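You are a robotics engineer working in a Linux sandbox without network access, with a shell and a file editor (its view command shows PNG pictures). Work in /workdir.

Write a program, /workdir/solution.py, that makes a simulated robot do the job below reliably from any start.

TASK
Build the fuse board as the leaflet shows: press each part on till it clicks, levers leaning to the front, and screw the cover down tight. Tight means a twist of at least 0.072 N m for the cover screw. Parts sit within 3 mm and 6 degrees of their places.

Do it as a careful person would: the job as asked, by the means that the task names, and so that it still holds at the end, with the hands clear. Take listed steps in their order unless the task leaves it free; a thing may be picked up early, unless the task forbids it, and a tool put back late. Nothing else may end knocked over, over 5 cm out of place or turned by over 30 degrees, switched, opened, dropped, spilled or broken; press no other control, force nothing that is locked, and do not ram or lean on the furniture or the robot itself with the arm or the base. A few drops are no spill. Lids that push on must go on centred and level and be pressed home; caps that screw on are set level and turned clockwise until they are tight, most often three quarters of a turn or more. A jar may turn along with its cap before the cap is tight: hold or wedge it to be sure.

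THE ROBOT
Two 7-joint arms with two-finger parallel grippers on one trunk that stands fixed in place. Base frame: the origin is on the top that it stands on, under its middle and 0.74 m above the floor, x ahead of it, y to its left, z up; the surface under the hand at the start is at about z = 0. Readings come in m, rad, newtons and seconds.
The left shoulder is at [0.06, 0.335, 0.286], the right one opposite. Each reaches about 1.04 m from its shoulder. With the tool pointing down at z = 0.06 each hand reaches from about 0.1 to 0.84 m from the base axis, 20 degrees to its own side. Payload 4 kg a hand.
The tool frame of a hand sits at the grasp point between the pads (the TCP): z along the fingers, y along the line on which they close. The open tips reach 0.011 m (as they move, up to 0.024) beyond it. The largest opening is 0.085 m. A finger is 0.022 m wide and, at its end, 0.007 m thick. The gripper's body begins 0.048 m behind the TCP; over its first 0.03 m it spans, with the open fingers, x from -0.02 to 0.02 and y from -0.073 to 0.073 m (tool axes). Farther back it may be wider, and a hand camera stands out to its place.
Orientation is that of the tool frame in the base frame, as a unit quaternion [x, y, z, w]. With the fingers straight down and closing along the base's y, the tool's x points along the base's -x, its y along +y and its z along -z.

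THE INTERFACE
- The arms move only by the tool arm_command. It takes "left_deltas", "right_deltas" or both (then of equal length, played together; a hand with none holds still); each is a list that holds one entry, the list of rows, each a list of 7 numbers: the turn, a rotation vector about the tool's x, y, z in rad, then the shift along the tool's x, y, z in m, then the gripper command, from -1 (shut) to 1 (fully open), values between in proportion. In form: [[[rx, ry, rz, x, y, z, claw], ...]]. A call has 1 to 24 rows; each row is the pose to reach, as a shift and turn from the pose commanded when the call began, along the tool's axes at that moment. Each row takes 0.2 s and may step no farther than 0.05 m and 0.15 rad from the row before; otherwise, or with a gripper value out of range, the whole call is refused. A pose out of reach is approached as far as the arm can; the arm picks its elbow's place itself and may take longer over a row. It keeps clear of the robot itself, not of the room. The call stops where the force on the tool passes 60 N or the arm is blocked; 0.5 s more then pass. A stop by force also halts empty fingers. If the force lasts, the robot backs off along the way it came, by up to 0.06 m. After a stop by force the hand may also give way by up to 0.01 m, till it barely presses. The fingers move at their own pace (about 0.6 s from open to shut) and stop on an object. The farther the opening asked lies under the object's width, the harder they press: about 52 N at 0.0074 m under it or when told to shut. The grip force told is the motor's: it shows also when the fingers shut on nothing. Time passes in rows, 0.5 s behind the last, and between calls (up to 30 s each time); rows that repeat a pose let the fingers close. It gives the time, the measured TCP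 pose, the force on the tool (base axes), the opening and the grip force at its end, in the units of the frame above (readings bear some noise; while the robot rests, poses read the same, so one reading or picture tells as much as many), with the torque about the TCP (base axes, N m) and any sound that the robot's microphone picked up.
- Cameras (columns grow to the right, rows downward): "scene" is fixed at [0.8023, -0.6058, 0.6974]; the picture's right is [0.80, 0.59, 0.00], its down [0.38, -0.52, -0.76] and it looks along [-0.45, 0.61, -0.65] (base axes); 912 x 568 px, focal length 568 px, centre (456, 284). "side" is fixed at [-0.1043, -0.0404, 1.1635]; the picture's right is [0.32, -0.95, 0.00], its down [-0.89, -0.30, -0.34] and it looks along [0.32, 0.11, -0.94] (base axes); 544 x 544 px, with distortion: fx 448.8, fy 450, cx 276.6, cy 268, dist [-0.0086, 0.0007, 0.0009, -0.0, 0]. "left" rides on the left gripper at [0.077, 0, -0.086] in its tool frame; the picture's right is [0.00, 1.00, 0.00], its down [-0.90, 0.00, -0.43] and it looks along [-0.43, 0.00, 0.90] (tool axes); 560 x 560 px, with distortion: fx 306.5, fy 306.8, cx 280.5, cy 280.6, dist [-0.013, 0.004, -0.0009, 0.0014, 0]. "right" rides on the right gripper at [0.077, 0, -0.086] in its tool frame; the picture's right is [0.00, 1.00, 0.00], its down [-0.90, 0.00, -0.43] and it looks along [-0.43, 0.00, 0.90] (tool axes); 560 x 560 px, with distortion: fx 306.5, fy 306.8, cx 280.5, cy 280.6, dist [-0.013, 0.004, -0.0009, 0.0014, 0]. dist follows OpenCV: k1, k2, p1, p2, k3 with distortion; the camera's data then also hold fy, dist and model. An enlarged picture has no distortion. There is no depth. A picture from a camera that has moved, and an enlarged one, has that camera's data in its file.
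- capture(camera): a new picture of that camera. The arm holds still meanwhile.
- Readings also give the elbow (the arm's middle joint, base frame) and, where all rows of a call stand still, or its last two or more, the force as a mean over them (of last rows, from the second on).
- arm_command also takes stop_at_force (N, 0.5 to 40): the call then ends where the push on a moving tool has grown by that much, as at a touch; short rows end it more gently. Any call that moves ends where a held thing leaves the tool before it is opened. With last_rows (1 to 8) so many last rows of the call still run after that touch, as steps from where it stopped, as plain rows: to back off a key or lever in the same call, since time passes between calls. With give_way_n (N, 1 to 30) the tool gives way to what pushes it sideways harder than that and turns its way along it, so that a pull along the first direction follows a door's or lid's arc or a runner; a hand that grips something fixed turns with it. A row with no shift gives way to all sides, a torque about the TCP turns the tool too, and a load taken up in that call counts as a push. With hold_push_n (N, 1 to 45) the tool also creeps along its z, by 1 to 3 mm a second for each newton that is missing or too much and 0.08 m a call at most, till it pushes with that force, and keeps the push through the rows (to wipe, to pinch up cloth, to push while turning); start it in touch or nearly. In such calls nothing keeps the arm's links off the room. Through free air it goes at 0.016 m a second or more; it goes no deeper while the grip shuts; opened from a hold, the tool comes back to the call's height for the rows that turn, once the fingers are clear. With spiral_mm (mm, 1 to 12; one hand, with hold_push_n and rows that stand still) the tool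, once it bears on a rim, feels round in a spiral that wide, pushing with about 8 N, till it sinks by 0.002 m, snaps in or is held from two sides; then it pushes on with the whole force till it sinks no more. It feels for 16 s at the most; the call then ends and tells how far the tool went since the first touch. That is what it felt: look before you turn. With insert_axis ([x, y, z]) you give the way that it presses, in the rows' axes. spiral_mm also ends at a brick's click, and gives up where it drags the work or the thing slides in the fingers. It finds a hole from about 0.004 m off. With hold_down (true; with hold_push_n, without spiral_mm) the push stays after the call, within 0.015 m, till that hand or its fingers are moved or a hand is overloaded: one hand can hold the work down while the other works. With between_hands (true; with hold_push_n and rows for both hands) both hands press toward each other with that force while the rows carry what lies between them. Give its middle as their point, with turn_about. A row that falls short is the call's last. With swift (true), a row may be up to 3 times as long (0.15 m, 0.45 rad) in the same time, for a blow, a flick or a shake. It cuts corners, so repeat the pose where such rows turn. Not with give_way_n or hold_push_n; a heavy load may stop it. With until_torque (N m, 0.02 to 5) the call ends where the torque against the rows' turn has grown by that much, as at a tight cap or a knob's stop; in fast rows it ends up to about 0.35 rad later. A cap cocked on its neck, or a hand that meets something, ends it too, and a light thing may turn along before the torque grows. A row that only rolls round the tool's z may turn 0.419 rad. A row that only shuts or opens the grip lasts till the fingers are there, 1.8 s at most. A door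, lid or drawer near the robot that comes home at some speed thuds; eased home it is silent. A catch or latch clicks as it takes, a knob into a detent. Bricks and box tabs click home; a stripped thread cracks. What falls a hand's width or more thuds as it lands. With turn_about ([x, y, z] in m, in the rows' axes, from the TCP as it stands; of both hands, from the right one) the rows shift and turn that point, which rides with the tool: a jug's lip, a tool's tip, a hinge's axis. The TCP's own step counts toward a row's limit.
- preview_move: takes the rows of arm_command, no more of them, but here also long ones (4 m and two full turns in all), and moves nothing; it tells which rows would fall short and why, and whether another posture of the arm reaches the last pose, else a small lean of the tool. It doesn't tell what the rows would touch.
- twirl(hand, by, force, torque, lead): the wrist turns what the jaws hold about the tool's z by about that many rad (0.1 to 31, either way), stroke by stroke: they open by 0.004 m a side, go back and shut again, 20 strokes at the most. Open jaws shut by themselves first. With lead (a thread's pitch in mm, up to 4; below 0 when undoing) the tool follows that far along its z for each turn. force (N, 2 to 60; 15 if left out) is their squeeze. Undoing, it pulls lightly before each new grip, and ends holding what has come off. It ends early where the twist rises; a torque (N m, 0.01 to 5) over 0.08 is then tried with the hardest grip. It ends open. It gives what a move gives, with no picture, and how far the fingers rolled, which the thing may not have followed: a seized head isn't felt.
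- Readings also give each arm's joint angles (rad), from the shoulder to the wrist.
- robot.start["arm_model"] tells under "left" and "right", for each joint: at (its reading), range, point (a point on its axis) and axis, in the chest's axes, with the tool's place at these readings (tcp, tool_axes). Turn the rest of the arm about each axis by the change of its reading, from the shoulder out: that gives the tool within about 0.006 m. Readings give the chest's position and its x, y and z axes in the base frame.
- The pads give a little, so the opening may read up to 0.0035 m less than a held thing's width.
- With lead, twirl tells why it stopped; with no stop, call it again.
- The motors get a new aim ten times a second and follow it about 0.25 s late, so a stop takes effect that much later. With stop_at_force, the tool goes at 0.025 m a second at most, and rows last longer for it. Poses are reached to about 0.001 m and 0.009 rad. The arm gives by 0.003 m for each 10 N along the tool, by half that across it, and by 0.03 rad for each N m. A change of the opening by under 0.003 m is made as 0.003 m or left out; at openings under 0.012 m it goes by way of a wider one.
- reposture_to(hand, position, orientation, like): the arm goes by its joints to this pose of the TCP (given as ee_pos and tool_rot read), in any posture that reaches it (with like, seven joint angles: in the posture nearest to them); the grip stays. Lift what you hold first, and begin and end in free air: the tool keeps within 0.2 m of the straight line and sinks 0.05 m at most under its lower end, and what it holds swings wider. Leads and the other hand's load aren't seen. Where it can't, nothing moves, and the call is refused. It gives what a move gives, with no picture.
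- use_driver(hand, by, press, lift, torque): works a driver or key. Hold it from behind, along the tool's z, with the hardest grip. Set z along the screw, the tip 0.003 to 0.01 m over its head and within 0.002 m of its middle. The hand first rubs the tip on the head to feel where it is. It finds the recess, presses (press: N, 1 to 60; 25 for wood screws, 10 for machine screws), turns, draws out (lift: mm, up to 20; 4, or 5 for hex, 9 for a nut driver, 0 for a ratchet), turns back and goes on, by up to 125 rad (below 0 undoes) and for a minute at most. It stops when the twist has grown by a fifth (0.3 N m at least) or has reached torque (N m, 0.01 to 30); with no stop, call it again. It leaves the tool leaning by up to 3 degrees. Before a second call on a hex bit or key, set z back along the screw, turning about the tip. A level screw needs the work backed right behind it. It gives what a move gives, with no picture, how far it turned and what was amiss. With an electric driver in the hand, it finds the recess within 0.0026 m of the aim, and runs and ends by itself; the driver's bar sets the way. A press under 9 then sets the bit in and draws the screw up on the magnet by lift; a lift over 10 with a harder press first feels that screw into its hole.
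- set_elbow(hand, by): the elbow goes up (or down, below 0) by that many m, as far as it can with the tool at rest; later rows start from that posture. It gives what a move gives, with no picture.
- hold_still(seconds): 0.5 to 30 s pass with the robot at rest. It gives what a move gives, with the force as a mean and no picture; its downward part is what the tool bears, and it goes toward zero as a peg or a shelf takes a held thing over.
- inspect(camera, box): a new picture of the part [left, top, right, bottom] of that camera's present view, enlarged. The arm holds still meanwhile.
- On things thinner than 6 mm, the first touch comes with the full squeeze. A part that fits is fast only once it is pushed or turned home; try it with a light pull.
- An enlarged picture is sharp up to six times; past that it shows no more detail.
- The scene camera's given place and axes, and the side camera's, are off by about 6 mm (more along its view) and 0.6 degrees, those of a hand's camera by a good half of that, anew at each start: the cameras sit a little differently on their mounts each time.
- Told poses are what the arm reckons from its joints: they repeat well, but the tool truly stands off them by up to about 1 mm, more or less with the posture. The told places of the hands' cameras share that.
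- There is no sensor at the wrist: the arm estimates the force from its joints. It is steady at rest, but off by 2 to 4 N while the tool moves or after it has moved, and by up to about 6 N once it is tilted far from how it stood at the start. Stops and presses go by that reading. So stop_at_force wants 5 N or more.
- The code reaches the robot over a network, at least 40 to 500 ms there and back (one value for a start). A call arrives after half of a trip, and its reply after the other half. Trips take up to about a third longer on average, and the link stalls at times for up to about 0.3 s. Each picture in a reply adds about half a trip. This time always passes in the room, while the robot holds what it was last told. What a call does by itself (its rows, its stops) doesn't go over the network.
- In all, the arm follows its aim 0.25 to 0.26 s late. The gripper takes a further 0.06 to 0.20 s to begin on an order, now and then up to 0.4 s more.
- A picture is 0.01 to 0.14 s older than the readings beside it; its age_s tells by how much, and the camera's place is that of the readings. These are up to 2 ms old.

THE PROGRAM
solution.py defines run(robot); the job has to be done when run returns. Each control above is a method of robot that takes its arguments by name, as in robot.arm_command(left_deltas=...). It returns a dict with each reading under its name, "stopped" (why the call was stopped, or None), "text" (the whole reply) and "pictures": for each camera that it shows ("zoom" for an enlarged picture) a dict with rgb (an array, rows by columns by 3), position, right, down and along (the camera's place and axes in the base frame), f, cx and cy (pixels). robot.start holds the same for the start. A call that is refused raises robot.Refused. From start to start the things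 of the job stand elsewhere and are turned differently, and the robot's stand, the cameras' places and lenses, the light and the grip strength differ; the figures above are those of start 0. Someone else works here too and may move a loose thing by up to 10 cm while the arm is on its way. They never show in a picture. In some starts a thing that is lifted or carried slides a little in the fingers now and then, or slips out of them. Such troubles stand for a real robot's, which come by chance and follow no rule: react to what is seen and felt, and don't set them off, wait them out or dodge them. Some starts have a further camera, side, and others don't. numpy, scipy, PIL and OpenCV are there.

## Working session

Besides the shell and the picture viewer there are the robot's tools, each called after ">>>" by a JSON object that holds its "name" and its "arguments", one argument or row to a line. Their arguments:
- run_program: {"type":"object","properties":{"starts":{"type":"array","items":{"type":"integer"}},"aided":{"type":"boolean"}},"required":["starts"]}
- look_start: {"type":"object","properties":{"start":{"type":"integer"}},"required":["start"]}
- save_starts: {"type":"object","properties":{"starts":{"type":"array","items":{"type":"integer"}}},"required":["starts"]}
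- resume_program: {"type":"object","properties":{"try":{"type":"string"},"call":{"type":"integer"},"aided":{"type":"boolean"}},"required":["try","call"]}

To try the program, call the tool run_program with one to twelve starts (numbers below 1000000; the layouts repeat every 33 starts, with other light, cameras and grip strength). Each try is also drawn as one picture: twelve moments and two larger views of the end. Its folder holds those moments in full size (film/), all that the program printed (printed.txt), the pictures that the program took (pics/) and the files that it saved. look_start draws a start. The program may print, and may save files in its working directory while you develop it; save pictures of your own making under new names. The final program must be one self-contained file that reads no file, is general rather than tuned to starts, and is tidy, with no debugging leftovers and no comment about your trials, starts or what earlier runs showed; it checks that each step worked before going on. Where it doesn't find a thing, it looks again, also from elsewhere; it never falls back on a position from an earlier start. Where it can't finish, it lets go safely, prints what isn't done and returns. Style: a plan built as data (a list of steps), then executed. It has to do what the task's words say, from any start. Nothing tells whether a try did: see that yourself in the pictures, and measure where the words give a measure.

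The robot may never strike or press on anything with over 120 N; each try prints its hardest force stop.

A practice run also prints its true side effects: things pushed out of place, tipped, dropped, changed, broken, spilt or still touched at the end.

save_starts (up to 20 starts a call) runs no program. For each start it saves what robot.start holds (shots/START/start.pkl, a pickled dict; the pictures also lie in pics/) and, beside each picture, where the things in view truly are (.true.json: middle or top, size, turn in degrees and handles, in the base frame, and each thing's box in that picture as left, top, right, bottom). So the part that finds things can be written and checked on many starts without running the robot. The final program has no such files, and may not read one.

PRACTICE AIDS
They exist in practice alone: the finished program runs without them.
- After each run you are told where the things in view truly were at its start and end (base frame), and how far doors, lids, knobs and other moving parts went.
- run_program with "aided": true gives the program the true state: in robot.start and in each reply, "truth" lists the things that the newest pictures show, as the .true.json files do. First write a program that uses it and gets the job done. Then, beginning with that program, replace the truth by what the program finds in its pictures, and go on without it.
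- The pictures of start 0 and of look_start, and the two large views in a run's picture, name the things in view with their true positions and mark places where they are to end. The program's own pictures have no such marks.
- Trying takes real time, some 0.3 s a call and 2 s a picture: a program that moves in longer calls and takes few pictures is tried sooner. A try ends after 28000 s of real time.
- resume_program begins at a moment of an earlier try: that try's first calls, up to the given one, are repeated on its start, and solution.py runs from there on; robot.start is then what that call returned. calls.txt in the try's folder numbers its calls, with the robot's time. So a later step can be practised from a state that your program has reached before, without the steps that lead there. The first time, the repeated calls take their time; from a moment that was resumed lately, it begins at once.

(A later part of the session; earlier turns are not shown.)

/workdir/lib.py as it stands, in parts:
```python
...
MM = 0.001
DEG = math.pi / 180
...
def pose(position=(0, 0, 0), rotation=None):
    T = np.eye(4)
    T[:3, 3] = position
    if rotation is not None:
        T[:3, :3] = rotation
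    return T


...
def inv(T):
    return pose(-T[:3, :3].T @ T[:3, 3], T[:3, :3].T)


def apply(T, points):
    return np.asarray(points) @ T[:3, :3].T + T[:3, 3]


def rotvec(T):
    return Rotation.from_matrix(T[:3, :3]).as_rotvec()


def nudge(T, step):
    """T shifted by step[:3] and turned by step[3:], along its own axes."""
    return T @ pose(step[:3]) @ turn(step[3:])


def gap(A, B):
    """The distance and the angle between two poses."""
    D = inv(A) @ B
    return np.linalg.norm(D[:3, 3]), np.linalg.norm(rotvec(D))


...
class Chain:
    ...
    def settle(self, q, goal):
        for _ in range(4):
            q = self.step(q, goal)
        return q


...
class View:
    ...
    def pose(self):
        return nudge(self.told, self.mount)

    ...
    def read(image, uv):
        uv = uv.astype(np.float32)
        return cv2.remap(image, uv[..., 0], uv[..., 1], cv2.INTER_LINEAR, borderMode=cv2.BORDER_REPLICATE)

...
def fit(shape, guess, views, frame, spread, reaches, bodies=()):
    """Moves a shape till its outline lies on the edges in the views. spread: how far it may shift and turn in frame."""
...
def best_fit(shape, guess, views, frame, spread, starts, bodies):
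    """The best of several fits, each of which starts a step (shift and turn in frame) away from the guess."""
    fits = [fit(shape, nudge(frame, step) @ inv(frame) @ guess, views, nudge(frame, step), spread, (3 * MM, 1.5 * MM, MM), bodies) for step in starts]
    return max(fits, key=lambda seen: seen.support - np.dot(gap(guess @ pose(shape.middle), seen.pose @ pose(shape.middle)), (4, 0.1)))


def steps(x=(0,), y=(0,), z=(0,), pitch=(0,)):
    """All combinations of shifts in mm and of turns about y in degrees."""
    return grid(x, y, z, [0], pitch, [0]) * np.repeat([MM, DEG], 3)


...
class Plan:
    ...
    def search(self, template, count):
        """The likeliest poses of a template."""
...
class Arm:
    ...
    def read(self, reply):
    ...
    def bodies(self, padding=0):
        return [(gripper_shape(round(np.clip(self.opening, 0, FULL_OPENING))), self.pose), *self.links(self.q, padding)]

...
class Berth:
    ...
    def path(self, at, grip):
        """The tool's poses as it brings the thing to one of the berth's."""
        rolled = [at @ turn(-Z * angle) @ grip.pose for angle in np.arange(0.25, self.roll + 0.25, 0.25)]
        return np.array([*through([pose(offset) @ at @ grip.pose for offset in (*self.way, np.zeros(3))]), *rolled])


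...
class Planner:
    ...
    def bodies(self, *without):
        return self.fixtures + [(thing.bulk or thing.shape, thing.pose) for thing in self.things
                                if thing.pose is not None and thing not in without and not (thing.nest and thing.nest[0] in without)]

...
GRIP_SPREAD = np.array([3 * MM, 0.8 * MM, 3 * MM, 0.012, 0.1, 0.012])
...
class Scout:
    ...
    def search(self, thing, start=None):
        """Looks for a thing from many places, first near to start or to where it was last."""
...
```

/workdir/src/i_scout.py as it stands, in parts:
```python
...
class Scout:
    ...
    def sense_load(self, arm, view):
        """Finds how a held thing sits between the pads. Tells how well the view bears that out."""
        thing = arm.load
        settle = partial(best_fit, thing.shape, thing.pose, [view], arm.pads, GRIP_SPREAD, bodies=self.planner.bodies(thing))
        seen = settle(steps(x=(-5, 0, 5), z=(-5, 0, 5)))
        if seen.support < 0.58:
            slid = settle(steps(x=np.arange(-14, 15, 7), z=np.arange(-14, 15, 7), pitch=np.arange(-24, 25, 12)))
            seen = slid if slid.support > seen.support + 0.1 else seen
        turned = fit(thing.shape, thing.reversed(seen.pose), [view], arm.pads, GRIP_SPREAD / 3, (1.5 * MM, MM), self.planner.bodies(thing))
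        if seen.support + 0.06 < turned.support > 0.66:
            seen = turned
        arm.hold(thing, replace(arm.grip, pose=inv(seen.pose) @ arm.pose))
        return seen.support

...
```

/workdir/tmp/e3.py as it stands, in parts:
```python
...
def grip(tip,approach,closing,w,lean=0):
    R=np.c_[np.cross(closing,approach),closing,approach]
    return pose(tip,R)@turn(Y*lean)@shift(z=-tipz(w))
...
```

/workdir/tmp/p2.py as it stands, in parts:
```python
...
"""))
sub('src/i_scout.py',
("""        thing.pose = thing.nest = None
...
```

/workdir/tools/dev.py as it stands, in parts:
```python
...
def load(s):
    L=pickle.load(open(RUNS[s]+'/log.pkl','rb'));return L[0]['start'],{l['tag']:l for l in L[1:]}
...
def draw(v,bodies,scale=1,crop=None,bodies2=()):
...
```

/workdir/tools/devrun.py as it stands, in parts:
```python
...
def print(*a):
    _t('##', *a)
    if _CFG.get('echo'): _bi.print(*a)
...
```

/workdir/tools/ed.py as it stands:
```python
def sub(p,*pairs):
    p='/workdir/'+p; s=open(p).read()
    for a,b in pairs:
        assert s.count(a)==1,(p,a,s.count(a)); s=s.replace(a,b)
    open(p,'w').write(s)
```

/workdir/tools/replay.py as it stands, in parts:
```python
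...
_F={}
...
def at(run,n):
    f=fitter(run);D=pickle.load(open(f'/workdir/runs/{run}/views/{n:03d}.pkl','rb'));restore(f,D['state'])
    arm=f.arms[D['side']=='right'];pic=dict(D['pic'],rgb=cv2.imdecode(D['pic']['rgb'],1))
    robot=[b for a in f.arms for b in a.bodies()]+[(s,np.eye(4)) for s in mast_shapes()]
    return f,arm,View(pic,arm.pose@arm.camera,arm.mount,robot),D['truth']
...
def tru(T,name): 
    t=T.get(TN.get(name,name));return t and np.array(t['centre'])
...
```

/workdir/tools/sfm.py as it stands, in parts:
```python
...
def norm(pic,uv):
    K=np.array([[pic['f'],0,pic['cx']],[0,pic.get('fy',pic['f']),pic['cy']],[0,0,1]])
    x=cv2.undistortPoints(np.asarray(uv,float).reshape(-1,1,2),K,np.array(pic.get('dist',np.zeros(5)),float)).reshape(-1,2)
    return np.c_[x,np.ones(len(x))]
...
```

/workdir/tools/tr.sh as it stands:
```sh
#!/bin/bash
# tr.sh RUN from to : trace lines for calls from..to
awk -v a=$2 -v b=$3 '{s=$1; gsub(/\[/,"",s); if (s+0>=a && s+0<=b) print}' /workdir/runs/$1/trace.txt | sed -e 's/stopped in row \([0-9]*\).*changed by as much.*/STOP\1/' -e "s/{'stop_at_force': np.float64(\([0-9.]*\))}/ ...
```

```bash
cd /workdir && cat src/g_planner.py
```

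```text
# ---------------------------------------------------------------- planning

HOVER = 0.06                        # how far above a grip the hand arrives and leaves
STANDOFF = 0.075                    # the same, along the tool, where two hands meet
SNUG, ROOMY = 1.0 * MM, 18 * MM
SETBACK = 1.0                       # what it costs to go again where things went wrong
DETOUR = 2.5                        # what it costs to change the grip on the way
SLACK = 7                           # mm by which the fingers open to let go in a tight place
MEETING_ROOM = np.array([[0.28, -0.2, 0.16], [0.5, 0.2, 0.36]])


@dataclass
class Berth:
    """Where a thing is to go."""
    poses: list                     # any of these will do
    way: np.ndarray                 # the offsets from it by which the thing comes, from the top down
    lean: float                     # how far the tool may lean there
    roll: float = 0.0               # how far the thing has to be turned there; one that isn't turned is let go

    def path(self, at, grip):
        """The tool's poses as it brings the thing to one of the berth's."""
        rolled = [at @ turn(-Z * angle) @ grip.pose for angle in np.arange(0.25, self.roll + 0.25, 0.25)]
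        return np.array([*through([pose(offset) @ at @ grip.pose for offset in (*self.way, np.zeros(3))]), *rolled])


@dataclass
class Meeting:
    pose: np.ndarray                # of the thing, in the air
    grip: Grip                      # of the hand that takes it


def through(corners, step=0.012):
    return np.concatenate([corners[:1], *(line(A, B, step) for A, B in itertools.pairwise(corners))])


def from_above(tool):
    """Whether the fingers point down enough, and shut level enough, to work on the bench."""
    return tool[2, 2] < -0.4 and abs(tool[2, 1]) < 0.4


def resting_grip(thing, grip):
    """Whether a thing in a grip can be set down in one of the ways in which it usually lies."""
    return any(from_above(rest @ grip.pose) for rest in thing.rests)


def descent(tool):
    return through([raised(tool, HOVER), tool])


def advance(tool):
    return through([tool @ shift(z=-STANDOFF), tool])


def sweep(chain, knots):
    """The tool's poses, half a row apart, as the joints go evenly from knot to knot and pause at each."""
    poses, shares = [], np.linspace(0, 1, 60)
    for a, b in itertools.pairwise(knots):
        dense = chain.tool(a + shares[:, None] * (b - a))
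        shifts = np.linalg.norm(np.diff(dense[:, :3, 3], axis=0), axis=1) / ROW_SHIFT
        turns = np.linalg.norm(np.diff(dense[:, :3, :3], axis=0), axis=(1, 2)) / math.sqrt(2) / ROW_TURN
        progress = np.cumsum([0, *np.maximum(shifts, turns) + 1e-9])
        even = np.interp(np.linspace(0, progress[-1], 2 * math.ceil(progress[-1]) + 1)[1:], progress, shares)
        poses += list(chain.tool(a + np.append(even, [1, 1])[:, None] * (b - a)))
    return np.array(poses)


def straight(corners):
    """The same along straight lines."""
    poses = []
    for A, B in itertools.pairwise(corners):
        count = 2 * len(line(A, B, ROW_SHIFT, ROW_TURN))
        poses += [between(A, B, min(1, (i + 1) / count)) for i in range(count + 2)]
    return np.array(poses)


class Planner:
    """Knows what stands where, and finds grips, places and routes that touch nothing."""

    def __init__(self, arms, box, things, fixtures):
        self.arms, self.box, self.things, self.fixtures = arms, box, things, fixtures
        self.floor = 0.0            # the hands stay above it
        self.bench = None           # the sides of an area that is known to be bench
        self.random = np.random.default_rng(0)

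    def other(self, arm):
        return self.arms[1 - self.arms.index(arm)]

    def bodies(self, *without):
        return self.fixtures + [(thing.bulk or thing.shape, thing.pose) for thing in self.things
                                if thing.pose is not None and thing not in without and not (thing.nest and thing.nest[0] in without)]

    def room(self, shape, poses, bodies, limit):
        return np.minimum(shape.clearance(poses, bodies, limit), shape.lowest(poses) - self.floor)

    @staticmethod
    def links_clear(arm, postures, bodies, room):
        """Whether the links keep clear of the bodies, and the hand and wrist of their own arm."""
        foot, (upper, frames), fore, wrist = arm.links(postures)
        gaps = [shape.clearance(at, bodies, room) for shape, at in ((upper, frames), fore, wrist)] + [wrist[0].lowest(wrist[1])]
        for shape, at in (wrist, (gripper_shape(60), arm.chain.tool(postures))):
            gaps += [shape.clearance(at, [foot], room), shape.clearance(np.linalg.inv(frames) @ at, [(upper, np.eye(4))], room)]
        return np.min(gaps) >= room

    def stance(self, arm, path, bodies, easy=False):
        """Postures in which the arm can go along a short path, or None. Easy ones are well away from the joints' ends."""
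        postures, costs = (values[0] for values in arm.chain.postures(path[:1]))
        for k in np.argsort(costs)[:1 if easy else 5]:
            if np.isfinite(costs[k]) and (along := arm.chain.follow(arm.chain.settle(postures[k], path[0]), path)) is not None:
                if arm.chain.room(along).min() > 0.3 * easy and self.links_clear(arm, along[[0, -1]], bodies, 20 * MM):
                    return along
        return None

    def reaches(self, arm, path, *without, busy=(), easy=False):
        """Whether an arm can go along a short path, with the other one parked or where it is busy."""
        other = self.other(arm)
        busy = busy or other.links(other.parked, PADDING)
        return gripper_shape(60).clearance(path[[0, -1]], busy, ROOMY).min() > 10 * MM \
            and self.stance(arm, path, self.bodies(*without) + busy, easy) is not None

    @staticmethod
    def ranked(arm, tools, costs):
        """The reachable ones of many tool poses as (cost, index), the easiest first."""
        if not len(tools):
            return []
        costs = costs + arm.chain.postures(tools)[1].min(1) + 2.5 * (1 + tools[:, 2, 2])
        for T, cost in arm.shunned:
            costs[(np.abs(tools - T)[:, :2, 3].max(1) < 0.03) & (np.abs(tools - T)[:, :3, :3].max((1, 2)) < 0.3)] += cost
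        return [(costs[k], k) for k in np.argsort(costs) if np.isfinite(costs[k])]

    # ------------------------------------------------------------ taking and setting down

    def fits(self, arm, thing, at, grip):
        """What it costs, for want of room or of strength, to take or leave a thing at a pose; infinite where it can't be done."""
        tool, bodies = at @ grip.pose, self.bodies(thing)
        wide, shut, path = gripper_shape(grip.ready), gripper_shape(grip.width), descent(tool)
        if min(shut.lowest(tool), wide.lowest(tool), wide.clearance(path, [(thing.shape, at)], 2 * SNUG).min()) < SNUG:
            return math.inf
        room = min(wide.clearance(path, bodies, ROOMY).min(), shut.clearance(tool[None], bodies, ROOMY).min())
        if room < 2.5 * SNUG or not self.reaches(arm, path, thing):
            return math.inf
        return 0.6 * (1 - room / ROOMY) ** 2 + arm.chain.burden(tool, thing.mass)

    def everyway(self, thing):
        """All (arm, grip, cost) that there are for a thing."""
        return [(arm, grip, grip.cost) for arm in self.arms for grip in thing.grips]

    def holds(self, thing, at, choices):
        """Those of the (arm, grip, cost) that can take a thing at a pose, about the best first."""
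        queue = []
        for arm in self.arms:
            own = [(grip, cost) for who, grip, cost in choices if who is arm and from_above(at @ grip.pose)]
            tools = at @ np.array([grip.pose for grip, _ in own]).reshape(-1, 4, 4)
            queue += [(cost, id(arm), k, False, arm, own[k][0]) for cost, k in self.ranked(arm, tools, [cost for _, cost in own])]
        while queue:
            queue.sort()
            cost, *order, checked, arm, grip = queue.pop(0)
            if checked:
                yield arm, grip, cost
            elif np.isfinite(extra := self.fits(arm, thing, at, grip)):
                queue.append((cost + extra, *order, True, arm, grip))

    def docking(self, arm, thing, grip, berth):
        """The cost of bringing a thing in a grip to its berth, and the pose it then has; None where it can't be done."""
        targets = np.array([T for T in berth.poses if (T @ grip.pose)[2, 2] < -math.cos(berth.lean)]).reshape(-1, 4, 4)
        bodies = self.bodies(thing)
        for cost, k in self.ranked(arm, targets @ grip.pose, 0.0):
            tool, path = targets[k] @ grip.pose, berth.path(targets[k], grip)
            if self.room(gripper_shape(grip.width), path, bodies, SNUG).min() < SNUG:
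                continue
            if not berth.roll and self.room(gripper_shape(grip.width + SLACK), descent(tool), bodies, SNUG).min() < SNUG:
                continue
            if self.reaches(arm, path, thing, easy=berth.roll > 0):
                return cost + 5 * (1 + tool[2, 2]), targets[k]
        return None

    def finishers(self, thing, berth):
        """All (arm, grip, cost) with which a thing can go to its berth."""
        return [(arm, grip, grip.cost + found[0]) for arm in self.arms for grip in thing.grips
                if (found := self.docking(arm, thing, grip, berth))]

    def spots(self, thing, rest):
        """Free poses on the bench, as an array."""
        near = self.bodies(thing) + [arm.links(arm.q)[0] for arm in self.arms]
        places = grid(*(np.arange(low, high, 0.035) for low, high in BENCH.T), [0])
        places = places[(places[:, :2] @ self.bench[:, :2].T + self.bench[:, 2]).max(1) < 0]
        places = places[np.min([shape.distance(apply(inv(T), places + 0.01 * Z)) for shape, T in near], axis=0) > 0.04]
        poses = np.array([pose(place) @ spun @ rest for place in places for spun in ROUND[::2]]).reshape(-1, 4, 4)
        corners = grid(*zip(thing.shape.low, thing.shape.high)) @ poses[:, :2, :3].transpose(0, 2, 1) + poses[:, None, :2, 3]
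        return poses[(corners @ self.bench[:, :2].T + self.bench[:, 2]).max((1, 2)) < 0]

    def stopover(self, arm, thing, grip, takers, away_from=None):
        """A free pose on the bench at which an arm can leave a thing for one of the takers; or None."""
        poses, costs, bodies = [], [], self.bodies(thing)
        for rest in thing.rests:
            able = sorted((t for t in takers if from_above(rest @ t[1].pose)), key=lambda t: t[2] + 2.5 * (rest @ t[1].pose)[2, 2])
            if able and from_above(rest @ grip.pose):
                poses += list(spots := self.spots(thing, rest))
                costs += list(np.min([who.chain.postures(spots @ theirs.pose)[1].min(1) + cost for taker in self.arms
                                      for who, theirs, cost in [t for t in able if t[0] is taker][:2]], axis=0))
        poses = np.array(poses).reshape(-1, 4, 4)
        costs = np.add(costs, 1.5 * np.linalg.norm(poses[:, :2, 3] - thing.pose[:2, 3], axis=1))
        if away_from is not None:
            costs[np.linalg.norm(poses[:, :3, 3] - away_from, axis=1) < thing.shape.radius + 0.17] = math.inf
        free = (poses[k] for _, k in self.ranked(arm, poses @ grip.pose, costs) if thing.shape.clearance(poses[k:k + 1], bodies, 0.025)[0] >= 0.025)
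        return next((at for at in itertools.islice(free, 150)
                     if self.fits(arm, thing, at, grip) < 0.1 and next(self.holds(thing, at, takers), None)), None)

    def clearings(self, arm):
        """Poses of the tool, just above the bench, with room all round for what it holds; first the place that it came from."""
        thing, hand, bodies = arm.load, gripper_shape(FULL_OPENING), self.bodies(arm.load)
        tips = gripper_shape(arm.grip.width)
        places = self.spots(thing, UPRIGHT)
        if thing.seen:
            origin = apply(thing.seen.pose, thing.shape.middle) * (1, 1, 0)
            if np.linalg.norm(thing.middle[:2] - origin[:2]) < 0.03:
                yield raised(arm.pose, 3 * MM - tips.lowest(arm.pose))
            places = np.concatenate([places, pose(origin) @ np.array([turn(Z * yaw_of(thing.seen.pose)) @ spun for spun in ROUND[::6]])])
        tools = raised(places @ turn(X * math.pi), tips.high[2] + 3 * MM)
        ranks = self.ranked(arm, tools, 3 * np.linalg.norm(tools[:, :2, 3] - arm.pose[:2, 3], axis=1))
        for margin, (_, k) in itertools.product((0.04, 0.008), ranks):
            load = tools[k] @ inv(arm.grip.pose)
            load = raised(load, -thing.shape.lowest(load))
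            if min(2 * hand.clearance(tools[k:k + 1], bodies, margin)[0], thing.shape.clearance(load[None], bodies, margin)[0]) >= margin:
                if self.reaches(arm, descent(tools[k]), thing):
                    yield tools[k]

    def passers(self, thing, finishers):
        """All (arm, grip, cost) with which a thing can be set down for one of the finishers; failing those, handed to one."""
        rests = [rest for rest in thing.rests if any(from_above(rest @ grip.pose) for _, grip, _ in finishers)]
        return [hold for hold in self.everyway(thing) if any(from_above(rest @ hold[1].pose) for rest in rests)] \
            or [(arm, grip, cost) for arm, grip, cost in self.everyway(thing)
                if any(who is not arm and self.compatible(grip, theirs, 4 * SNUG) for who, theirs, _ in finishers)]

    @staticmethod
    def compatible(one, two, room):
        """Whether each of two hands can come to its grip on a thing, and leave it, while the other one holds."""
        return all(gripper_shape(moving.ready).clearance(advance(moving.pose), [(gripper_shape(still.width), still.pose)], room).min() >= room
                   for moving, still in ((one, two), (two, one)))

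    def meeting(self, giver, thing, grip, takers):
        """How the other arm can take a thing over in the air in one of the takers' grips; or None."""
        taker, hand = self.other(giver), gripper_shape(grip.ready)
        options = [(theirs, cost) for who, theirs, cost in sorted(takers, key=lambda t: t[2])
                   if who is taker and self.compatible(grip, theirs, 4 * SNUG)][:4]
        if not options:
            return None
        count, bodies = 1500, self.bodies(thing)
        poses = np.tile(np.eye(4), (count, 1, 1))
        poses[:, :3, :3], poses[:, :3, 3] = Rotation.random(count, self.random).as_matrix(), self.random.uniform(*MEETING_ROOM, (count, 3))
        poses = poses @ pose(-thing.shape.middle)
        poses = poses[(poses @ grip.pose)[:, 2, 2] < -0.1]
        costs = giver.chain.postures(poses @ grip.pose)[1].min(1) + 2.5 * (poses @ grip.pose)[:, 2, 2] + 3 * poses[:, 2, 3]
        costs += self.box.shape.beyond(apply(inv(self.box.pose), poses[:, :3, 3] * (1, 1, 0))) < 0.04
        ranks = sorted((cost, k, i) for i, (theirs, own) in enumerate(options)
                       for cost, k in self.ranked(taker, poses @ theirs.pose, costs + own))
        for _, k, i in ranks[:60]:
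            theirs = options[i][0]
            leaving, coming = advance(poses[k] @ grip.pose)[::-1], advance(poses[k] @ theirs.pose)
            if min(self.room(shape, at, bodies, 0.04).min() for shape, at in
                   ((hand, leaving), (gripper_shape(theirs.ready), coming), (thing.shape, poses[k:k + 1]))) < 0.04:
                continue
            if (along := self.stance(giver, leaving, bodies + [(gripper_shape(theirs.width), coming[-1])])) is not None:
                if self.stance(taker, coming, bodies + giver.links(along[0], PADDING) + [(hand, leaving[0])]) is not None:
                    return Meeting(poses[k], theirs)
        return None

    def first_holds(self, thing, finishers):
        """Arms and grips to take a thing with, the best first: those that can finish, or pass it on to one that can."""
        direct = list(itertools.islice(self.holds(thing, thing.pose, finishers), 4))
        every = (self.holds(thing, thing.pose, [(arm, grip, grip.cost + DETOUR) for grip in thing.grips]) for arm in self.arms)
        hopeless = []
        for arm, grip, cost in heapq.merge(*(itertools.islice(holds, 6) for holds in every), key=lambda hold: hold[2]):
            while direct and direct[0][2] < cost + DETOUR / 2:
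                yield direct.pop(0)[:2]
            if self.meeting(arm, thing, grip, finishers) or self.stopover(arm, thing, grip, finishers) is not None:
                yield arm, grip
            else:
                hopeless.append((arm, grip))
        yield from [hold[:2] for hold in direct] + hopeless

    def blocker(self, thing):
        """A loose part that keeps the hands from a thing, or None."""
        near = [other for other in self.things if other.loose and other.part and other is not thing and other.pose is not None]
        for other in sorted(near, key=lambda other: np.linalg.norm(other.middle - thing.middle) - other.shape.radius)[:4]:
            without = Planner(self.arms, self.box, [kept for kept in self.things if kept is not other], self.fixtures)
            if next(without.holds(thing, thing.pose, self.everyway(thing)), None):
                return other
        return None

    # ------------------------------------------------------------ routes

    def route(self, arm, goal, then=()):
        """Rows that take the tool to goal in a posture from which it can go on along then; or None."""
        chain, hand = arm.chain, gripper_shape(round(max(arm.opening, arm.claw)))
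        moving = [(hand, np.eye(4))] + ([(arm.load.shape, inv(arm.grip.pose))] if arm.load else [])
        bodies = self.bodies(arm.load) + self.other(arm).bodies(PADDING)
        postures, costs = (values[0] for values in chain.postures(goal[None]))
        ends = (chain.settle(postures[k], goal) for k in np.argsort(costs + 0.04 * ((postures - arm.q) ** 2).sum(1)) if np.isfinite(costs[k]))
        ends = list(itertools.islice((end for end in ends if chain.follow(end, np.array([goal, *then])) is not None), 3))

        def above(T, level):
            """The pose, if any, straight above T at which all that moves is as high as level."""
            short = level - min(shape.lowest(T @ at) for shape, at in moving)
            return [raised(T, short)] if short > 0.01 else []

        def lifted(q, level, aside=(0, 0)):
            for T in above(chain.tool(q), level):
                along = chain.follow(q, line(chain.tool(q), shift(*aside) @ T, 0.04))
                yield q - 0.3 * np.eye(7)[1] * chain.signs if along is None else along[-1]

        def candidates():
            for level in (0.0, 0.13, 0.2, 0.3, 0.44):
                yield straight([arm.pose, *above(arm.pose, level), *above(goal, level), goal])
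                for end in ends:
                    yield sweep(chain, [arm.q, *lifted(arm.q, level), *lifted(end, level), end])
            for end in ends * 20:
                first, last = (lifted(q, self.random.uniform(0.1, 0.35), self.random.normal(0, 0.06, 2)) for q in (arm.q, end))
                detour = [(arm.q + end + arm.parked) / 3 + self.random.normal(0, 0.4, 7)][:self.random.integers(2)]
                yield sweep(chain, [arm.q, *first, *detour, *last, end])

        def crowding(path):
            """A cost for passing close to things; infinite where it is too close."""
            rooms = np.min([self.room(shape, path @ at, bodies, ROOMY) for shape, at in moving], axis=0)
            wanted = np.minimum(*(min(room, 4 * MM) - 2 * MM + 0.2 * np.linalg.norm((path - T)[:, :3] * (0.05, 0.05, 0.05, 1), axis=(1, 2))
                                  for T, room in ((arm.pose, rooms[0]), (goal, max(rooms[-1], 0)))))
            return math.inf if np.any(rooms < np.minimum(wanted, wanted / 2).clip(max=6 * MM)) else 3 * (np.minimum(wanted, ROOMY) - rooms).max().clip(0) / ROOMY

        best, least = None, math.inf
        for tried, path in enumerate(candidates()):
            if least < costs.min() + 0.5 + 0.05 * tried:
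                break
            cost = 0.003 * len(path) + crowding(path)
            if cost < least and (along := chain.follow(arm.q, np.array([*path, *then]))) is not None:
                if (cost := cost + chain.strain(along[len(path) - 1])) < least and self.links_clear(arm, along[1::2], bodies, 8 * MM):
                    best, least = path[1::2], cost
        return best
```

```bash
cd /workdir && cat tmp/d10.py; cat > tmp/d14.py <<'E'
import sys; sys.path.insert(0,'/workdir/tools')
from replay import *
import re
def vn(run,call):
    tr=open(f'/workdir/runs/{run}/trace.txt').read()
    return int(re.search(r'\[%d \d+s\]   look \w+ (\d+)'%call,tr)[1])
ims=[]
for run,call in [(a.split(':')[0],int(a.split(':')[1])) for a in sys.argv[1:]]:
    f,a,v,T=at(run,vn(run,call)); t=a.load; B=f.planner.bodies(t); t.pose=a.pose@inv(a.grip.pose)
    fits=[]
    for st in steps(x=(-5,0,5),z=(-5,0,5)):
        s=fit(t.shape,nudge(a.pads,st)@inv(a.pads)@t.pose,[v],nudge(a.pads,st),GRIP_SPREAD,(3*MM,1.5*MM,MM),B); fits.append(s)
        D=inv(a.pads)@s.pose@inv(t.pose)@a.pads
        print(st[[0,2]]*1000,'%.2f'%s.support,D[:3,3]*1000,rotvec(D)/DEG,'true err',(apply(s.pose,t.shape.middle)-tru(T,t.name))@a.pose[:3,:3]*1000)
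    b=max(fits,key=lambda s:s.support)
    ims.append(draw(v,[(t.shape,b.pose)],2,(t.middle,320),[(t.shape,fits[4].pose)]))
cv2.imwrite('tmp/o.png',np.hstack(ims))
E
python tmp/d14.py 047_start17:297 047_start17:373
```

```text
import sys; sys.path.insert(0,'/workdir/tools')
from replay import *
import replay,re
out=[]
for run in sys.argv[2:]:
    L=open(f'/workdir/runs/{run}/trace.txt').read().split('\n'); cnt={}
    for i,l in enumerate(L):
        if ' in hand ' in l and ' look ' in L[i-1] and float(l.split('in hand ')[1].split('s')[0])>1.2:
            n=int(L[i-1].split()[-1]); f,a,v,T=at(run,n); t=a.load; cnt[t.name]=cnt.get(t.name,0)+1
            if cnt[t.name]>(2 if t.name=='screwdriver' else 6): continue
            bodies=f.planner.bodies(t); tr=tru(T,t.name)
            r=best_fit(t.shape,t.pose,[v],a.pads,GRIP_SPREAD,steps(x=(-5,0,5),z=(-5,0,5)),bodies)
            q=best_fit(t.shape,t.pose,[v],a.pads,GRIP_SPREAD,steps(x=np.arange(-14,15,7),z=np.arange(-14,15,7),pitch=np.arange(-24,25,12)),bodies)
            e=lambda P: np.linalg.norm(apply(P,t.shape.middle)-tr)*1000
            print(run,n,t.name,a.grip.width,'prior err %.1f | local %.2f err %.1f | wide %.2f err %.1f'%(e(t.pose),r.support,e(r.pose),q.support,e(q.pose)),flush=True)
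            out.append((run,n,t.name,r,q,tr))
    replay._F.clear()
pickle.dump(out,open(sys.argv[1],'wb'))
[-5. -5.] 0.49 [-6.33 -0.79 -3.47] [ 0.21  1.08 -0.21] true err [-6.68 -0.73 -3.92]
[-5.  0.] 0.46 [-5.58 -0.47  0.44] [0.15 2.28 0.12] true err [-5.61 -0.51  0.38]
[-5.  5.] 0.52 [-5.04 -0.03  5.14] [-0.42 -0.8  -0.14] true err [-5.88  0.16  4.08]
[ 0. -5.] 0.46 [ 0.97 -0.42 -5.83] [-0.57 -0.08 -0.48] true err [ 0.31 -0.07 -6.66]
[0. 0.] 0.55 [-0.78 -0.82  1.47] [0.09 0.84 0.11] true err [-1.2  -0.83  0.95]
[0. 5.] 0.46 [-0.06 -0.52  5.21] [-0.08 -0.2   0.24] true err [-0.75 -0.53  4.34]
[ 5. -5.] 0.61 [ 4.34 -0.34 -3.15] [-1.35 -2.13  0.64] true err [ 3.16 -0.16 -4.66]
[5. 0.] 0.47 [ 5.87 -0.45 -0.18] [-0.37 -0.12 -1.19] true err [ 5.21  0.09 -1.02]
[5. 5.] 0.47 [ 6.34 -0.66  3.34] [-0.18 -0.6  -0.06] true err [ 5.54 -0.56  2.34]
[-5. -5.] 0.41 [-5.92 -0.32 -4.77] [ 0.48  0.61 -0.54] true err [-5.36 -0.19 -5.38]
[-5.  0.] 0.45 [-6.02 -0.51  0.65] [-0.11  1.18 -0.07] true err [-5.31 -0.39  0.22]
[-5.  5.] 0.50 [-5.81  0.03  5.21] [-0.12 -1.36 -0.16] true err [-5.76  0.19  3.94]
[ 0. -5.] 0.41 [ 0.23 -0.29 -5.66] [-0.23  0.61 -0.67] true err [ 0.79  0.06 -6.28]
[0. 0.] 0.58 [-1.11 -0.72  1.31] [-0.31  0.93  0.19] true err [-0.47 -0.63  0.81]
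[0. 5.] 0.46 [ 0.05 -0.63  5.05] [-0.59  0.38  0.03] true err [ 0.54 -0.42  4.36]
[ 5. -5.] 0.50 [ 3.45 -0.39 -3.48] [-0.47 -1.7  -0.57] true err [ 3.42 -0.   -4.86]
[5. 0.] 0.46 [ 5.25 -0.48  0.46] [-0.1  -0.19 -0.93] true err [ 5.59 -0.08 -0.42]
[5. 5.] 0.49 [ 4.84 -0.84  5.11] [ 1.03 -0.5  -0.57] true err [ 5.1  -0.85  4.14]
```

View /workdir/tmp/o.png

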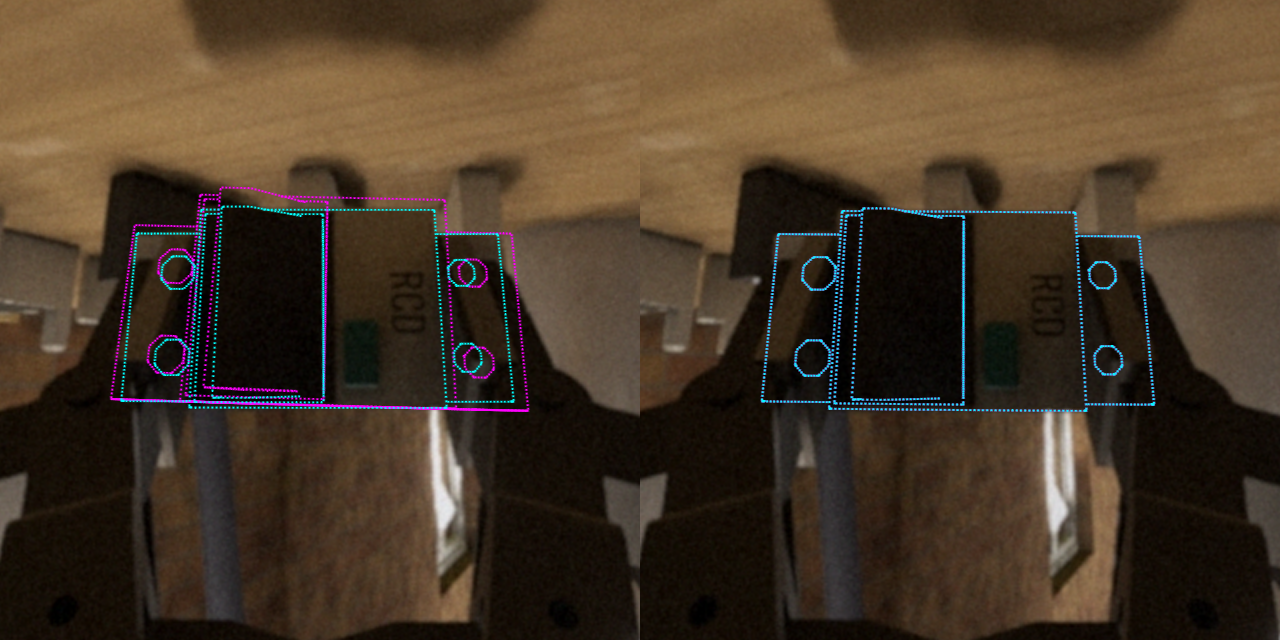

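```bash
cd /workdir && cat > tmp/d15.py <<'E'
import sys; sys.path.insert(0,'/workdir/tools')
from replay import *
import replay,re
out=[]
for run in sys.argv[2:]:
    L=open(f'/workdir/runs/{run}/trace.txt').read().split('\n')
    for i,l in enumerate(L):
        if ' in hand ' in l and ' look ' in L[i-1]:
            n=int(L[i-1].split()[-1]); f,a,v,T=at(run,n); t=a.load; t.pose=a.pose@inv(a.grip.pose)
            bodies=f.planner.bodies(t); tr=tru(T,t.name)
            if tr is None or t.name=='screwdriver': continue
            s=best_fit(t.shape,t.pose,[v],a.pads,GRIP_SPREAD,steps(),bodies)
            r=best_fit(t.shape,t.pose,[v],a.pads,GRIP_SPREAD,steps(x=(-5,0,5),z=(-5,0,5)),bodies)
            e=lambda P: np.linalg.norm(apply(P,t.shape.middle)-tr)*1000
            out.append((run,n,t.name,e(t.pose),s.support,e(s.pose),r.support,e(r.pose),gap(s.pose@pose(t.shape.middle),r.pose@pose(t.shape.middle))[0]*1000))
    replay._F.clear()
pickle.dump(out,open(sys.argv[1],'wb'))
E
R=($(ls runs | grep "^04[67]")); (python tmp/d15.py tmp/ih1.pkl ${R[@]:0:9} & sleep 3; python tmp/d15.py tmp/ih2.pkl ${R[@]:9} ; wait); python - <<'E'
import pickle,numpy as np
o=pickle.load(open('/workdir/tmp/ih1.pkl','rb'))+pickle.load(open('/workdir/tmp/ih2.pkl','rb'))
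print(len(o))
for r in sorted(o,key=lambda r:r[6]-r[4]):
    if r[8]>2: print(r[0],r[1],r[2],'prior %.1f stay %.2f err %.1f | local %.2f err %.1f | apart %.1f'%r[3:])
E
```

```text
1187
047_start12 134 busbar prior 1.1 stay 0.67 err 0.7 | local 0.69 err 2.3 | apart 2.0
046_start7 136 blank prior 1.3 stay 0.72 err 1.5 | local 0.74 err 4.4 | apart 3.0
047_start17 26 blue bar prior 0.4 stay 0.67 err 1.3 | local 0.69 err 3.1 | apart 2.3
046_start11 59 green bar prior 2.7 stay 0.37 err 2.4 | local 0.40 err 8.1 | apart 7.1
047_start17 68 earth leakage trip prior 1.2 stay 0.58 err 3.1 | local 0.61 err 4.5 | apart 7.4
046_start11 40 isolator prior 2.7 stay 0.65 err 2.7 | local 0.69 err 3.8 | apart 4.5
047_start19 66 earth leakage trip prior 0.8 stay 0.69 err 0.7 | local 0.73 err 2.3 | apart 2.3
046_start11 67 green bar prior 3.4 stay 0.37 err 4.6 | local 0.42 err 6.2 | apart 9.7
047_start17 64 earth leakage trip prior 1.0 stay 0.55 err 1.7 | local 0.61 err 5.6 | apart 7.1
047_start17 80 earth leakage trip prior 0.4 stay 0.63 err 1.3 | local 0.68 err 4.8 | apart 5.8
046_start11 63 green bar prior 3.2 stay 0.35 err 3.1 | local 0.41 err 6.3 | apart 8.9
046_start7 142 busbar prior 3.2 stay 0.46 err 2.9 | local 0.52 err 2.0 | apart 4.9
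047_start17 179 cover prior 1.0 stay 0.75 err 2.2 | local 0.82 err 1.0 | apart 2.4
047_start17 72 earth leakage trip prior 0.9 stay 0.54 err 3.1 | local 0.61 err 4.3 | apart 7.4
047_start17 76 earth leakage trip prior 0.7 stay 0.52 err 2.1 | local 0.61 err 5.5 | apart 7.3
046_start5 114 yellow breaker prior 19.8 stay 0.13 err 19.2 | local 0.26 err 11.6 | apart 8.9
046_start8 21 green bar prior 1.8 stay 0.63 err 1.5 | local 0.76 err 1.2 | apart 2.5
046_start11 46 green bar prior 2.3 stay 0.29 err 3.2 | local 0.43 err 8.8 | apart 6.8
046_start5 56 surge module prior 13.9 stay 0.25 err 12.6 | local 0.41 err 16.1 | apart 5.9
046_start7 53 isolator prior 6.8 stay 0.48 err 6.0 | local 0.68 err 1.1 | apart 5.3
047_start23 50 surge module prior 5.6 stay 0.59 err 4.0 | local 0.80 err 1.1 | apart 2.9
047_start17 167 busbar prior 3.4 stay 0.55 err 2.7 | local 0.79 err 0.6 | apart 2.6
046_start8 114 green breaker prior 5.8 stay 0.53 err 2.9 | local 0.79 err 1.3 | apart 2.1
047_start21 106 yellow breaker prior 5.5 stay 0.58 err 2.2 | local 0.84 err 0.3 | apart 2.2
047_start12 47 isolator prior 7.5 stay 0.46 err 8.4 | local 0.76 err 1.4 | apart 7.0
047_start18 143 cover prior 7.4 stay 0.40 err 7.1 | local 0.71 err 0.2 | apart 6.9
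047_start18 48 surge module prior 11.4 stay 0.45 err 8.1 | local 0.81 err 1.3 | apart 7.1
047_start23 57 earth leakage trip prior 5.1 stay 0.24 err 3.9 | local 0.72 err 1.7 | apart 3.1
```

```bash
cd /workdir && python - <<'E'
import sys; sys.path.insert(0,'tools')
from ed import sub
sub('src/i_scout.py',
('''        seen = settle(steps(x=(-5, 0, 5), z=(-5, 0, 5)))
        if seen.support < 0.58:
            slid = settle(steps(x=np.arange(-14, 15, 7), z=np.arange(-14, 15, 7), pitch=np.arange(-24, 25, 12)))
            seen = slid if slid.support > seen.support + 0.1 else seen
''','''        seen = settle(steps())
        for enough, slides, pitches in ((0.76, (-5, 0, 5), (0,)), (0.58, range(-14, 15, 7), range(-24, 25, 12))):
            if seen.support < enough and (slid := settle(steps(x=slides, z=slides, pitch=pitches))).support > seen.support + 0.12:
                seen = slid
'''))
E
cat src/f_arm.py; W=150 tools/tr.sh 047_start17 935 975 | grep -v "look " | head -60
```

```text
# ---------------------------------------------------------------- one arm of the robot

ROW_SHIFT, ROW_TURN = 0.042, 0.13
CALL_SHIFT, CALL_TURN = 0.45, 1.5   # beyond these, the rows of one call get too inexact
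PARKED = np.array([12 * DEG, 0.25, 0, 1.0, 0, 1.3, 0])
PADDING = 12                        # mm round an arm's links, out of which the robot keeps its other arm
GIVE = 0.3 * MM                     # how far the arm gives for each newton


class Snag(Exception):
    """Something went otherwise than planned; the step can be taken up again from how things now stand."""


class Stuck(Exception):
    """The job can't be finished."""


class Arm:
    def __init__(self, robot, side):
        self.robot, self.side = robot, side
        start = robot.start
        self.chain = Chain(start["arm_model"][side], pose(start["chest position"], np.array(start["chest axes"]).T))
        self.shapes = {padding: link_shapes(self.chain, padding) for padding in (0, PADDING)}
        self.outward = np.sign(self.chain.shoulder[1])
        self.parked = PARKED * self.chain.signs * np.where(np.arange(7) == 0, self.outward, 1)
        self.mount = np.zeros(6)
        self.load = self.grip = None
        self.errand, self.shunned = None, []    # where it was last sent; and (pose, cost) where that went wrong
        self.claw, self.heard = FULL_OPENING, ""
        self.read(start)
        self.lens = start["pictures"][side]
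        axes = np.column_stack([self.lens[name] for name in ("right", "down", "along")])
        self.camera = inv(self.pose) @ pose(self.lens["position"], Rotation.from_matrix(axes).as_matrix())

    def read(self, reply):
        self.pose = pose(reply[self.side + "_ee_pos"], Rotation.from_quat(reply[self.side + "_tool_rot"]).as_matrix())
        self.q = np.array(reply[self.side + "_joint angles"])
        self.force, self.torque = np.array(reply[self.side + "_ft_force"]), np.array(reply[self.side + "_wrist_torque"])
        self.opening, self.squeeze = reply[self.side + "_opening"] / MM, reply[self.side + "_gripper_force"]
        self.heard += str(reply.get("heard") or "")
        if self.load:
            self.load.pose = self.pose @ inv(self.grip.pose)
        return reply

    def call(self, control, **arguments):
        try:
            return self.read(getattr(self.robot, control)(**arguments))
        except self.robot.Refused as refusal:
            raise Snag(f"{control} was refused: {refusal}") from refusal

    def hold(self, thing, grip):
        self.load, self.grip = thing, grip
        if thing:
            thing.pose = self.pose @ inv(grip.pose)

    @property
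    def pads(self):
        """The tool's frame, moved to where the pads hold."""
        return self.pose @ shift(z=(fingertip(self.grip.width) - 8) * MM)

    def grips(self, grip):
        """Whether the fingers press on something that is as wide as a grip."""
        return self.squeeze > 8 and -4.5 < self.opening - grip.width < 3

    def links(self, q, padding=0):
        """The arm's links as bodies, for one posture or for many."""
        frames = self.chain.links(q)
        return list(zip(self.shapes[padding], (np.eye(4), *(frames[..., joint, :, :] for joint in (1, 3, 5)))))

    def bodies(self, padding=0):
        return [(gripper_shape(round(np.clip(self.opening, 0, FULL_OPENING))), self.pose), *self.links(self.q, padding)]

    def step(self, steps, **options):
        """One call, with a row for each step from the present aim. Tells why it was stopped on the way, if it was."""
        rows = np.array([[*rotvec(step), *step[:3, 3], 2 * self.claw / FULL_OPENING - 1] for step in steps])
        return self.call("arm_command", **{self.side + "_deltas": [rows.tolist()]}, **options)["stopped"]

    def play(self, poses, **options):
        """The same through any number of poses."""
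        stopped, poses = None, list(poses)
        while poses and not stopped:
            poses[:1] = line(self.pose, poses[0], ROW_SHIFT + 3 * MM, ROW_TURN + 0.008)
            near = list(itertools.takewhile(lambda T: np.all(np.less(gap(self.pose, T), (CALL_SHIFT, CALL_TURN))), poses[:24]))
            stopped = self.step(inv(self.pose) @ np.array(near), **options)
            if not stopped and np.any(np.greater(gap(self.pose, near[-1]), (0.02, 0.1))):
                stopped = "it fell short"
            poses = poses[len(near):]
        return stopped

    def run(self, poses):
        """A move through free air, which has to arrive."""
        for rows in (poses, poses[-1:]):
            if stopped := self.play(rows):
                raise Snag(f"the {self.side} arm was stopped: {stopped}")
            if np.all(np.less(gap(self.pose, poses[-1]), (4 * MM, 0.04))):
                return
        raise Snag(f"the {self.side} arm fell short")

    def trim(self, goal):
        """Works off what the joints' friction leaves of a move, unless something is in the way."""
        resting = self.force
        for _ in range(4):
            if np.abs(self.pose - goal)[:2, 3].max() > 0.35 * MM and np.linalg.norm(self.force - resting) < 5:
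                self.play([goal])

    def go(self, goal, step=0.025):
        self.run(line(self.pose, goal, step))

    def feel(self, goal, force, step=4 * MM):
        """Moves toward goal slowly. Tells whether the tool met something on the way."""
        return bool(self.play(line(self.pose, goal, step), stop_at_force=force))

    def bear(self, push, resting, place=None):
        """Shifts the aim so that the force on the tool, over what it read at rest, comes nearer to a push straight down on a place."""
        stray = 0 if place is None else (self.pose[:3, 3] - place) * (1, 1, 0)
        self.play([pose((self.force - resting - push * Z) * GIVE - 0.7 * stray) @ self.pose])

    def ease(self, resting):
        """Lets a downward push go, without leaving the place."""
        for _ in range(6):
            if self.force[2] - resting[2] > 4:
                self.bear(0, resting)

    def seek(self, force, width):
        """Presses straight down, and feels round in a spiral where it doesn't sink."""
        self.play([self.pose] * 2, hold_push_n=force, spiral_mm=width, insert_axis=(-self.pose[2, :3]).tolist())

    def roll(self, angle, **options):
        """Turns the load clockwise about its own z, as seen from above."""
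        angles = np.linspace(0, angle, math.ceil(abs(angle) / 0.14) + 1)[1:]
        return self.step([inv(self.grip.pose) @ turn(-Z * each) @ self.grip.pose for each in angles], **options)

    def rise(self, height):
        """Goes straight up, also from where it presses on something."""
        self.play(line(self.pose, raised(self.pose, height), 0.015))

    def set_claw(self, opening):
        self.claw = min(opening, FULL_OPENING)
        self.play([self.pose] * 2)

    def reposture(self, goal, posture):
        self.call("reposture_to", hand=self.side, position=goal[:3, 3].tolist(), like=posture.tolist(),
                  orientation=Rotation.from_matrix(goal[:3, :3]).as_quat().tolist())

    def picture(self, point=None, span=0.0):
        """A new picture of the hand's camera: whole, or enlarged to a span on each side of a point."""
        if point is None:
            return self.robot.capture(camera=self.side)["pictures"][self.side]
        whole = View(self.lens, self.pose @ self.camera, self.mount)
        half = np.clip(span / whole.grain(point), whole.size / 12, whole.size / 2)
        middle = np.clip(whole.project(point), half, whole.size - half)
        return self.robot.inspect(camera=self.side, box=[round(v) for v in (*middle - half, *middle + half)])["pictures"]["zoom"]
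[936 1903s] gauge 0.66 [0.4 -0.9 10.2] [-0.5 -0.4 -0.2] anch [-0.1 -0.7 -0.1] [-0.1 -0.6 -0.1] true [0.3 -0.4 0.7]
[937 1906s] r mv 1 [270.1 261.7 257. ] F [0.3 1. 13.1] op 33.2 g 47.2
[938 1908s] r mv 1 [269.3 262.1 257.2] F [-0.6 -0.4 13.1] op 33.2 g 47.2
[939 1908s] r mv 1 [269.8 262.2 257.2] F [-1.1 0.2 15.2] op 33.2 g 47.1
[940 1908s] in hand 0.3s screwdriver support 0.61 [-7.2 0.9 13.3] [0.4 3.2 0. ]
[942 1908s] gauge 0.68 [0.2 -0.5 11. ] [-0.2 -0. 0.3] anch [-0.3 -0.2 -0.1] [-0.1 -0.5 -0.1] true [0.3 -1.4 0.7]
[943 1914s] l mv 11 [546.3 429. 479.6] F [1.7 0.7 0.5] op 85.2 g 0.1 q [-0.3 0.2 -0.1 1.1 -0. 1.4 -0.3]
[944 1915s] l mv 4 [621.5 449.2 535.8] F [2.9 2. 1.9] op 85.2 g 0.0
[945 1917s] r mv 11 saf5 [271. 262.3 256.8] F [0.1 2.2 0.8] op 33.2 g 46.8 STOP4
[946 1919s] r mv 7 {'hold_push_n': 12} [271. 261.8 257.1] F [0.8 1. 10.9] op 33.2 g 46.9 Tz 0.10 q [1.3 0.9 0.1 0.7 -0.1 1.6 2.5]
[946 1919s] landed [1.4 -0. 10.9]
[947 1921s] r mv 4 {'hold_push_n': 12} [272.9 258.1 256.6] F [0.9 1.4 11.7] op 33.2 g 46.9 Tz -0.09
[948 1922s] r mv 4 {'hold_push_n': 12} [271.6 254.7 256.8] F [0.8 0.5 10.5] op 33.2 g 47.1 Tz 0.05
[949 1924s] r mv 4 {'hold_push_n': 12} [270.2 252. 256.7] F [-0.8 -1. 11.3] op 33.2 g 46.9 Tz 0.17
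[950 1926s] r mv 4 {'hold_push_n': 12} [267.3 251. 256.9] F [-1.8 -1.7 11.7] op 33.2 g 46.6 Tz 0.19
[951 1928s] r mv 4 {'hold_push_n': 12} [263.5 251.1 256.6] F [-0.8 0. 11. ] op 33.2 g 46.6 Tz 0.16
[952 1929s] r mv 4 {'hold_push_n': 12} [261. 253.7 256.7] F [-1.3 0.8 10.7] op 33.2 g 46.5 Tz 0.05
[953 1931s] r mv 4 {'hold_push_n': 12} [258.7 256.8 256.7] F [0.1 1.4 9.8] op 33.2 g 47.0 Tz 0.16
[954 1932s] r mv 4 {'hold_push_n': 12} [258.9 260.7 256.9] F [-1.2 1.8 11.4] op 33.2 g 46.7 Tz 0.05
[955 1934s] r mv 4 {'hold_push_n': 12} [261.2 263.2 256.8] F [-1.1 2.6 8.6] op 33.2 g 46.8 Tz 0.05
[956 1935s] r mv 2 [262.4 260.9 267.8] F [0.5 1.1 -1.4] op 33.2 g 47.4
[956 1935s] ## the screwdriver has slid off the left screw
[957 1937s] l mv 2 [621.2 449.4 535.5] F [2.7 1.8 2. ] op 85.2 g 0.1
[958 1938s] r mv 2 [262.3 261.1 267.7] F [0.6 0.9 -1.3] op 33.2 g 47.1
[959 1942s] r mv 11 [263.9 260.4 266.2] F [1.4 2.1 -1.2] op 33.2 g 46.9 q [1.4 0.9 0.6 0.7 -0.4 1.7 -0.7]
[960 1945s] r mv 11 [267.1 259.9 268.6] F [1.3 2. -2. ] op 33.2 g 46.7 q [1.3 0.9 0.4 0.6 -0.3 1.7 0.6]
[961 1948s] r mv 11 [269.6 260.9 272.2] F [0.7 1.2 -0.7] op 33.2 g 47.3 q [1.3 0.9 0.1 0.6 -0.1 1.7 2. ]
[962 1950s] r mv 3 [271.2 261.3 274. ] F [-0.4 0.5 -2.7] op 33.2 g 47.0
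[963 1950s] in hand 0.3s screwdriver support 0.61 [-5.5 1.5 10.6] [0.8 2.2 -0. ]
[964 1954s] l mv 12 [353.8 410.3 313.5] F [-0.9 0.4 -0.3] op 85.2 g 0.1 q [-0.7 0.3 0.1 1.7 -0.5 1.6 -0.3]
[965 1956s] l mv 5 [265.1 398.7 238.9] F [-1.3 -1.7 -4.2] op 85.2 g 0.1
[965 1956s] helper ('left', array([0.2, 0.8, -0.5]))
[966 1956s] in hand 0.3s screwdriver support 0.60 [-5.4 1.5 10.2] [0.8 1.9 0.1]
[968 1956s] gauge 0.74 [-0.6 -1.2 24.6] [-1.2 -0.1 0.2] anch [-0.1 -0.5 -0.1] [-0. 0.2 -0.2] true [-0.7 -0.4 17.7]
[969 1959s] r mv 1 [269.3 260. 277.3] F [0.4 1.1 -2.1] op 33.2 g 47.0
[970 1961s] r mv 1 [267.9 261. 278.3] F [1.4 1.8 -2.3] op 33.2 g 47.1
[971 1962s] r mv 1 [270.3 259.9 276.6] F [-0.2 2.3 -1.8] op 33.2 g 46.7
[972 1963s] r mv 1 [268.5 260.6 278.2] F [0.7 2.1 -1. ] op 33.2 g 47.3
[973 1964s] r mv 1 [268.6 260.8 277.3] F [0.7 2. -0.9] op 33.2 g 47.4
[974 1966s] r mv 5 saf9 [269.5 260.1 258.1] F [0. 0.4 0.1] op 33.2 g 46.4
[975 1966s] in hand 4.3s screwdriver support 0.55 [-3.3 1.2 5.4] [0.4 0.8 -0. ]
```

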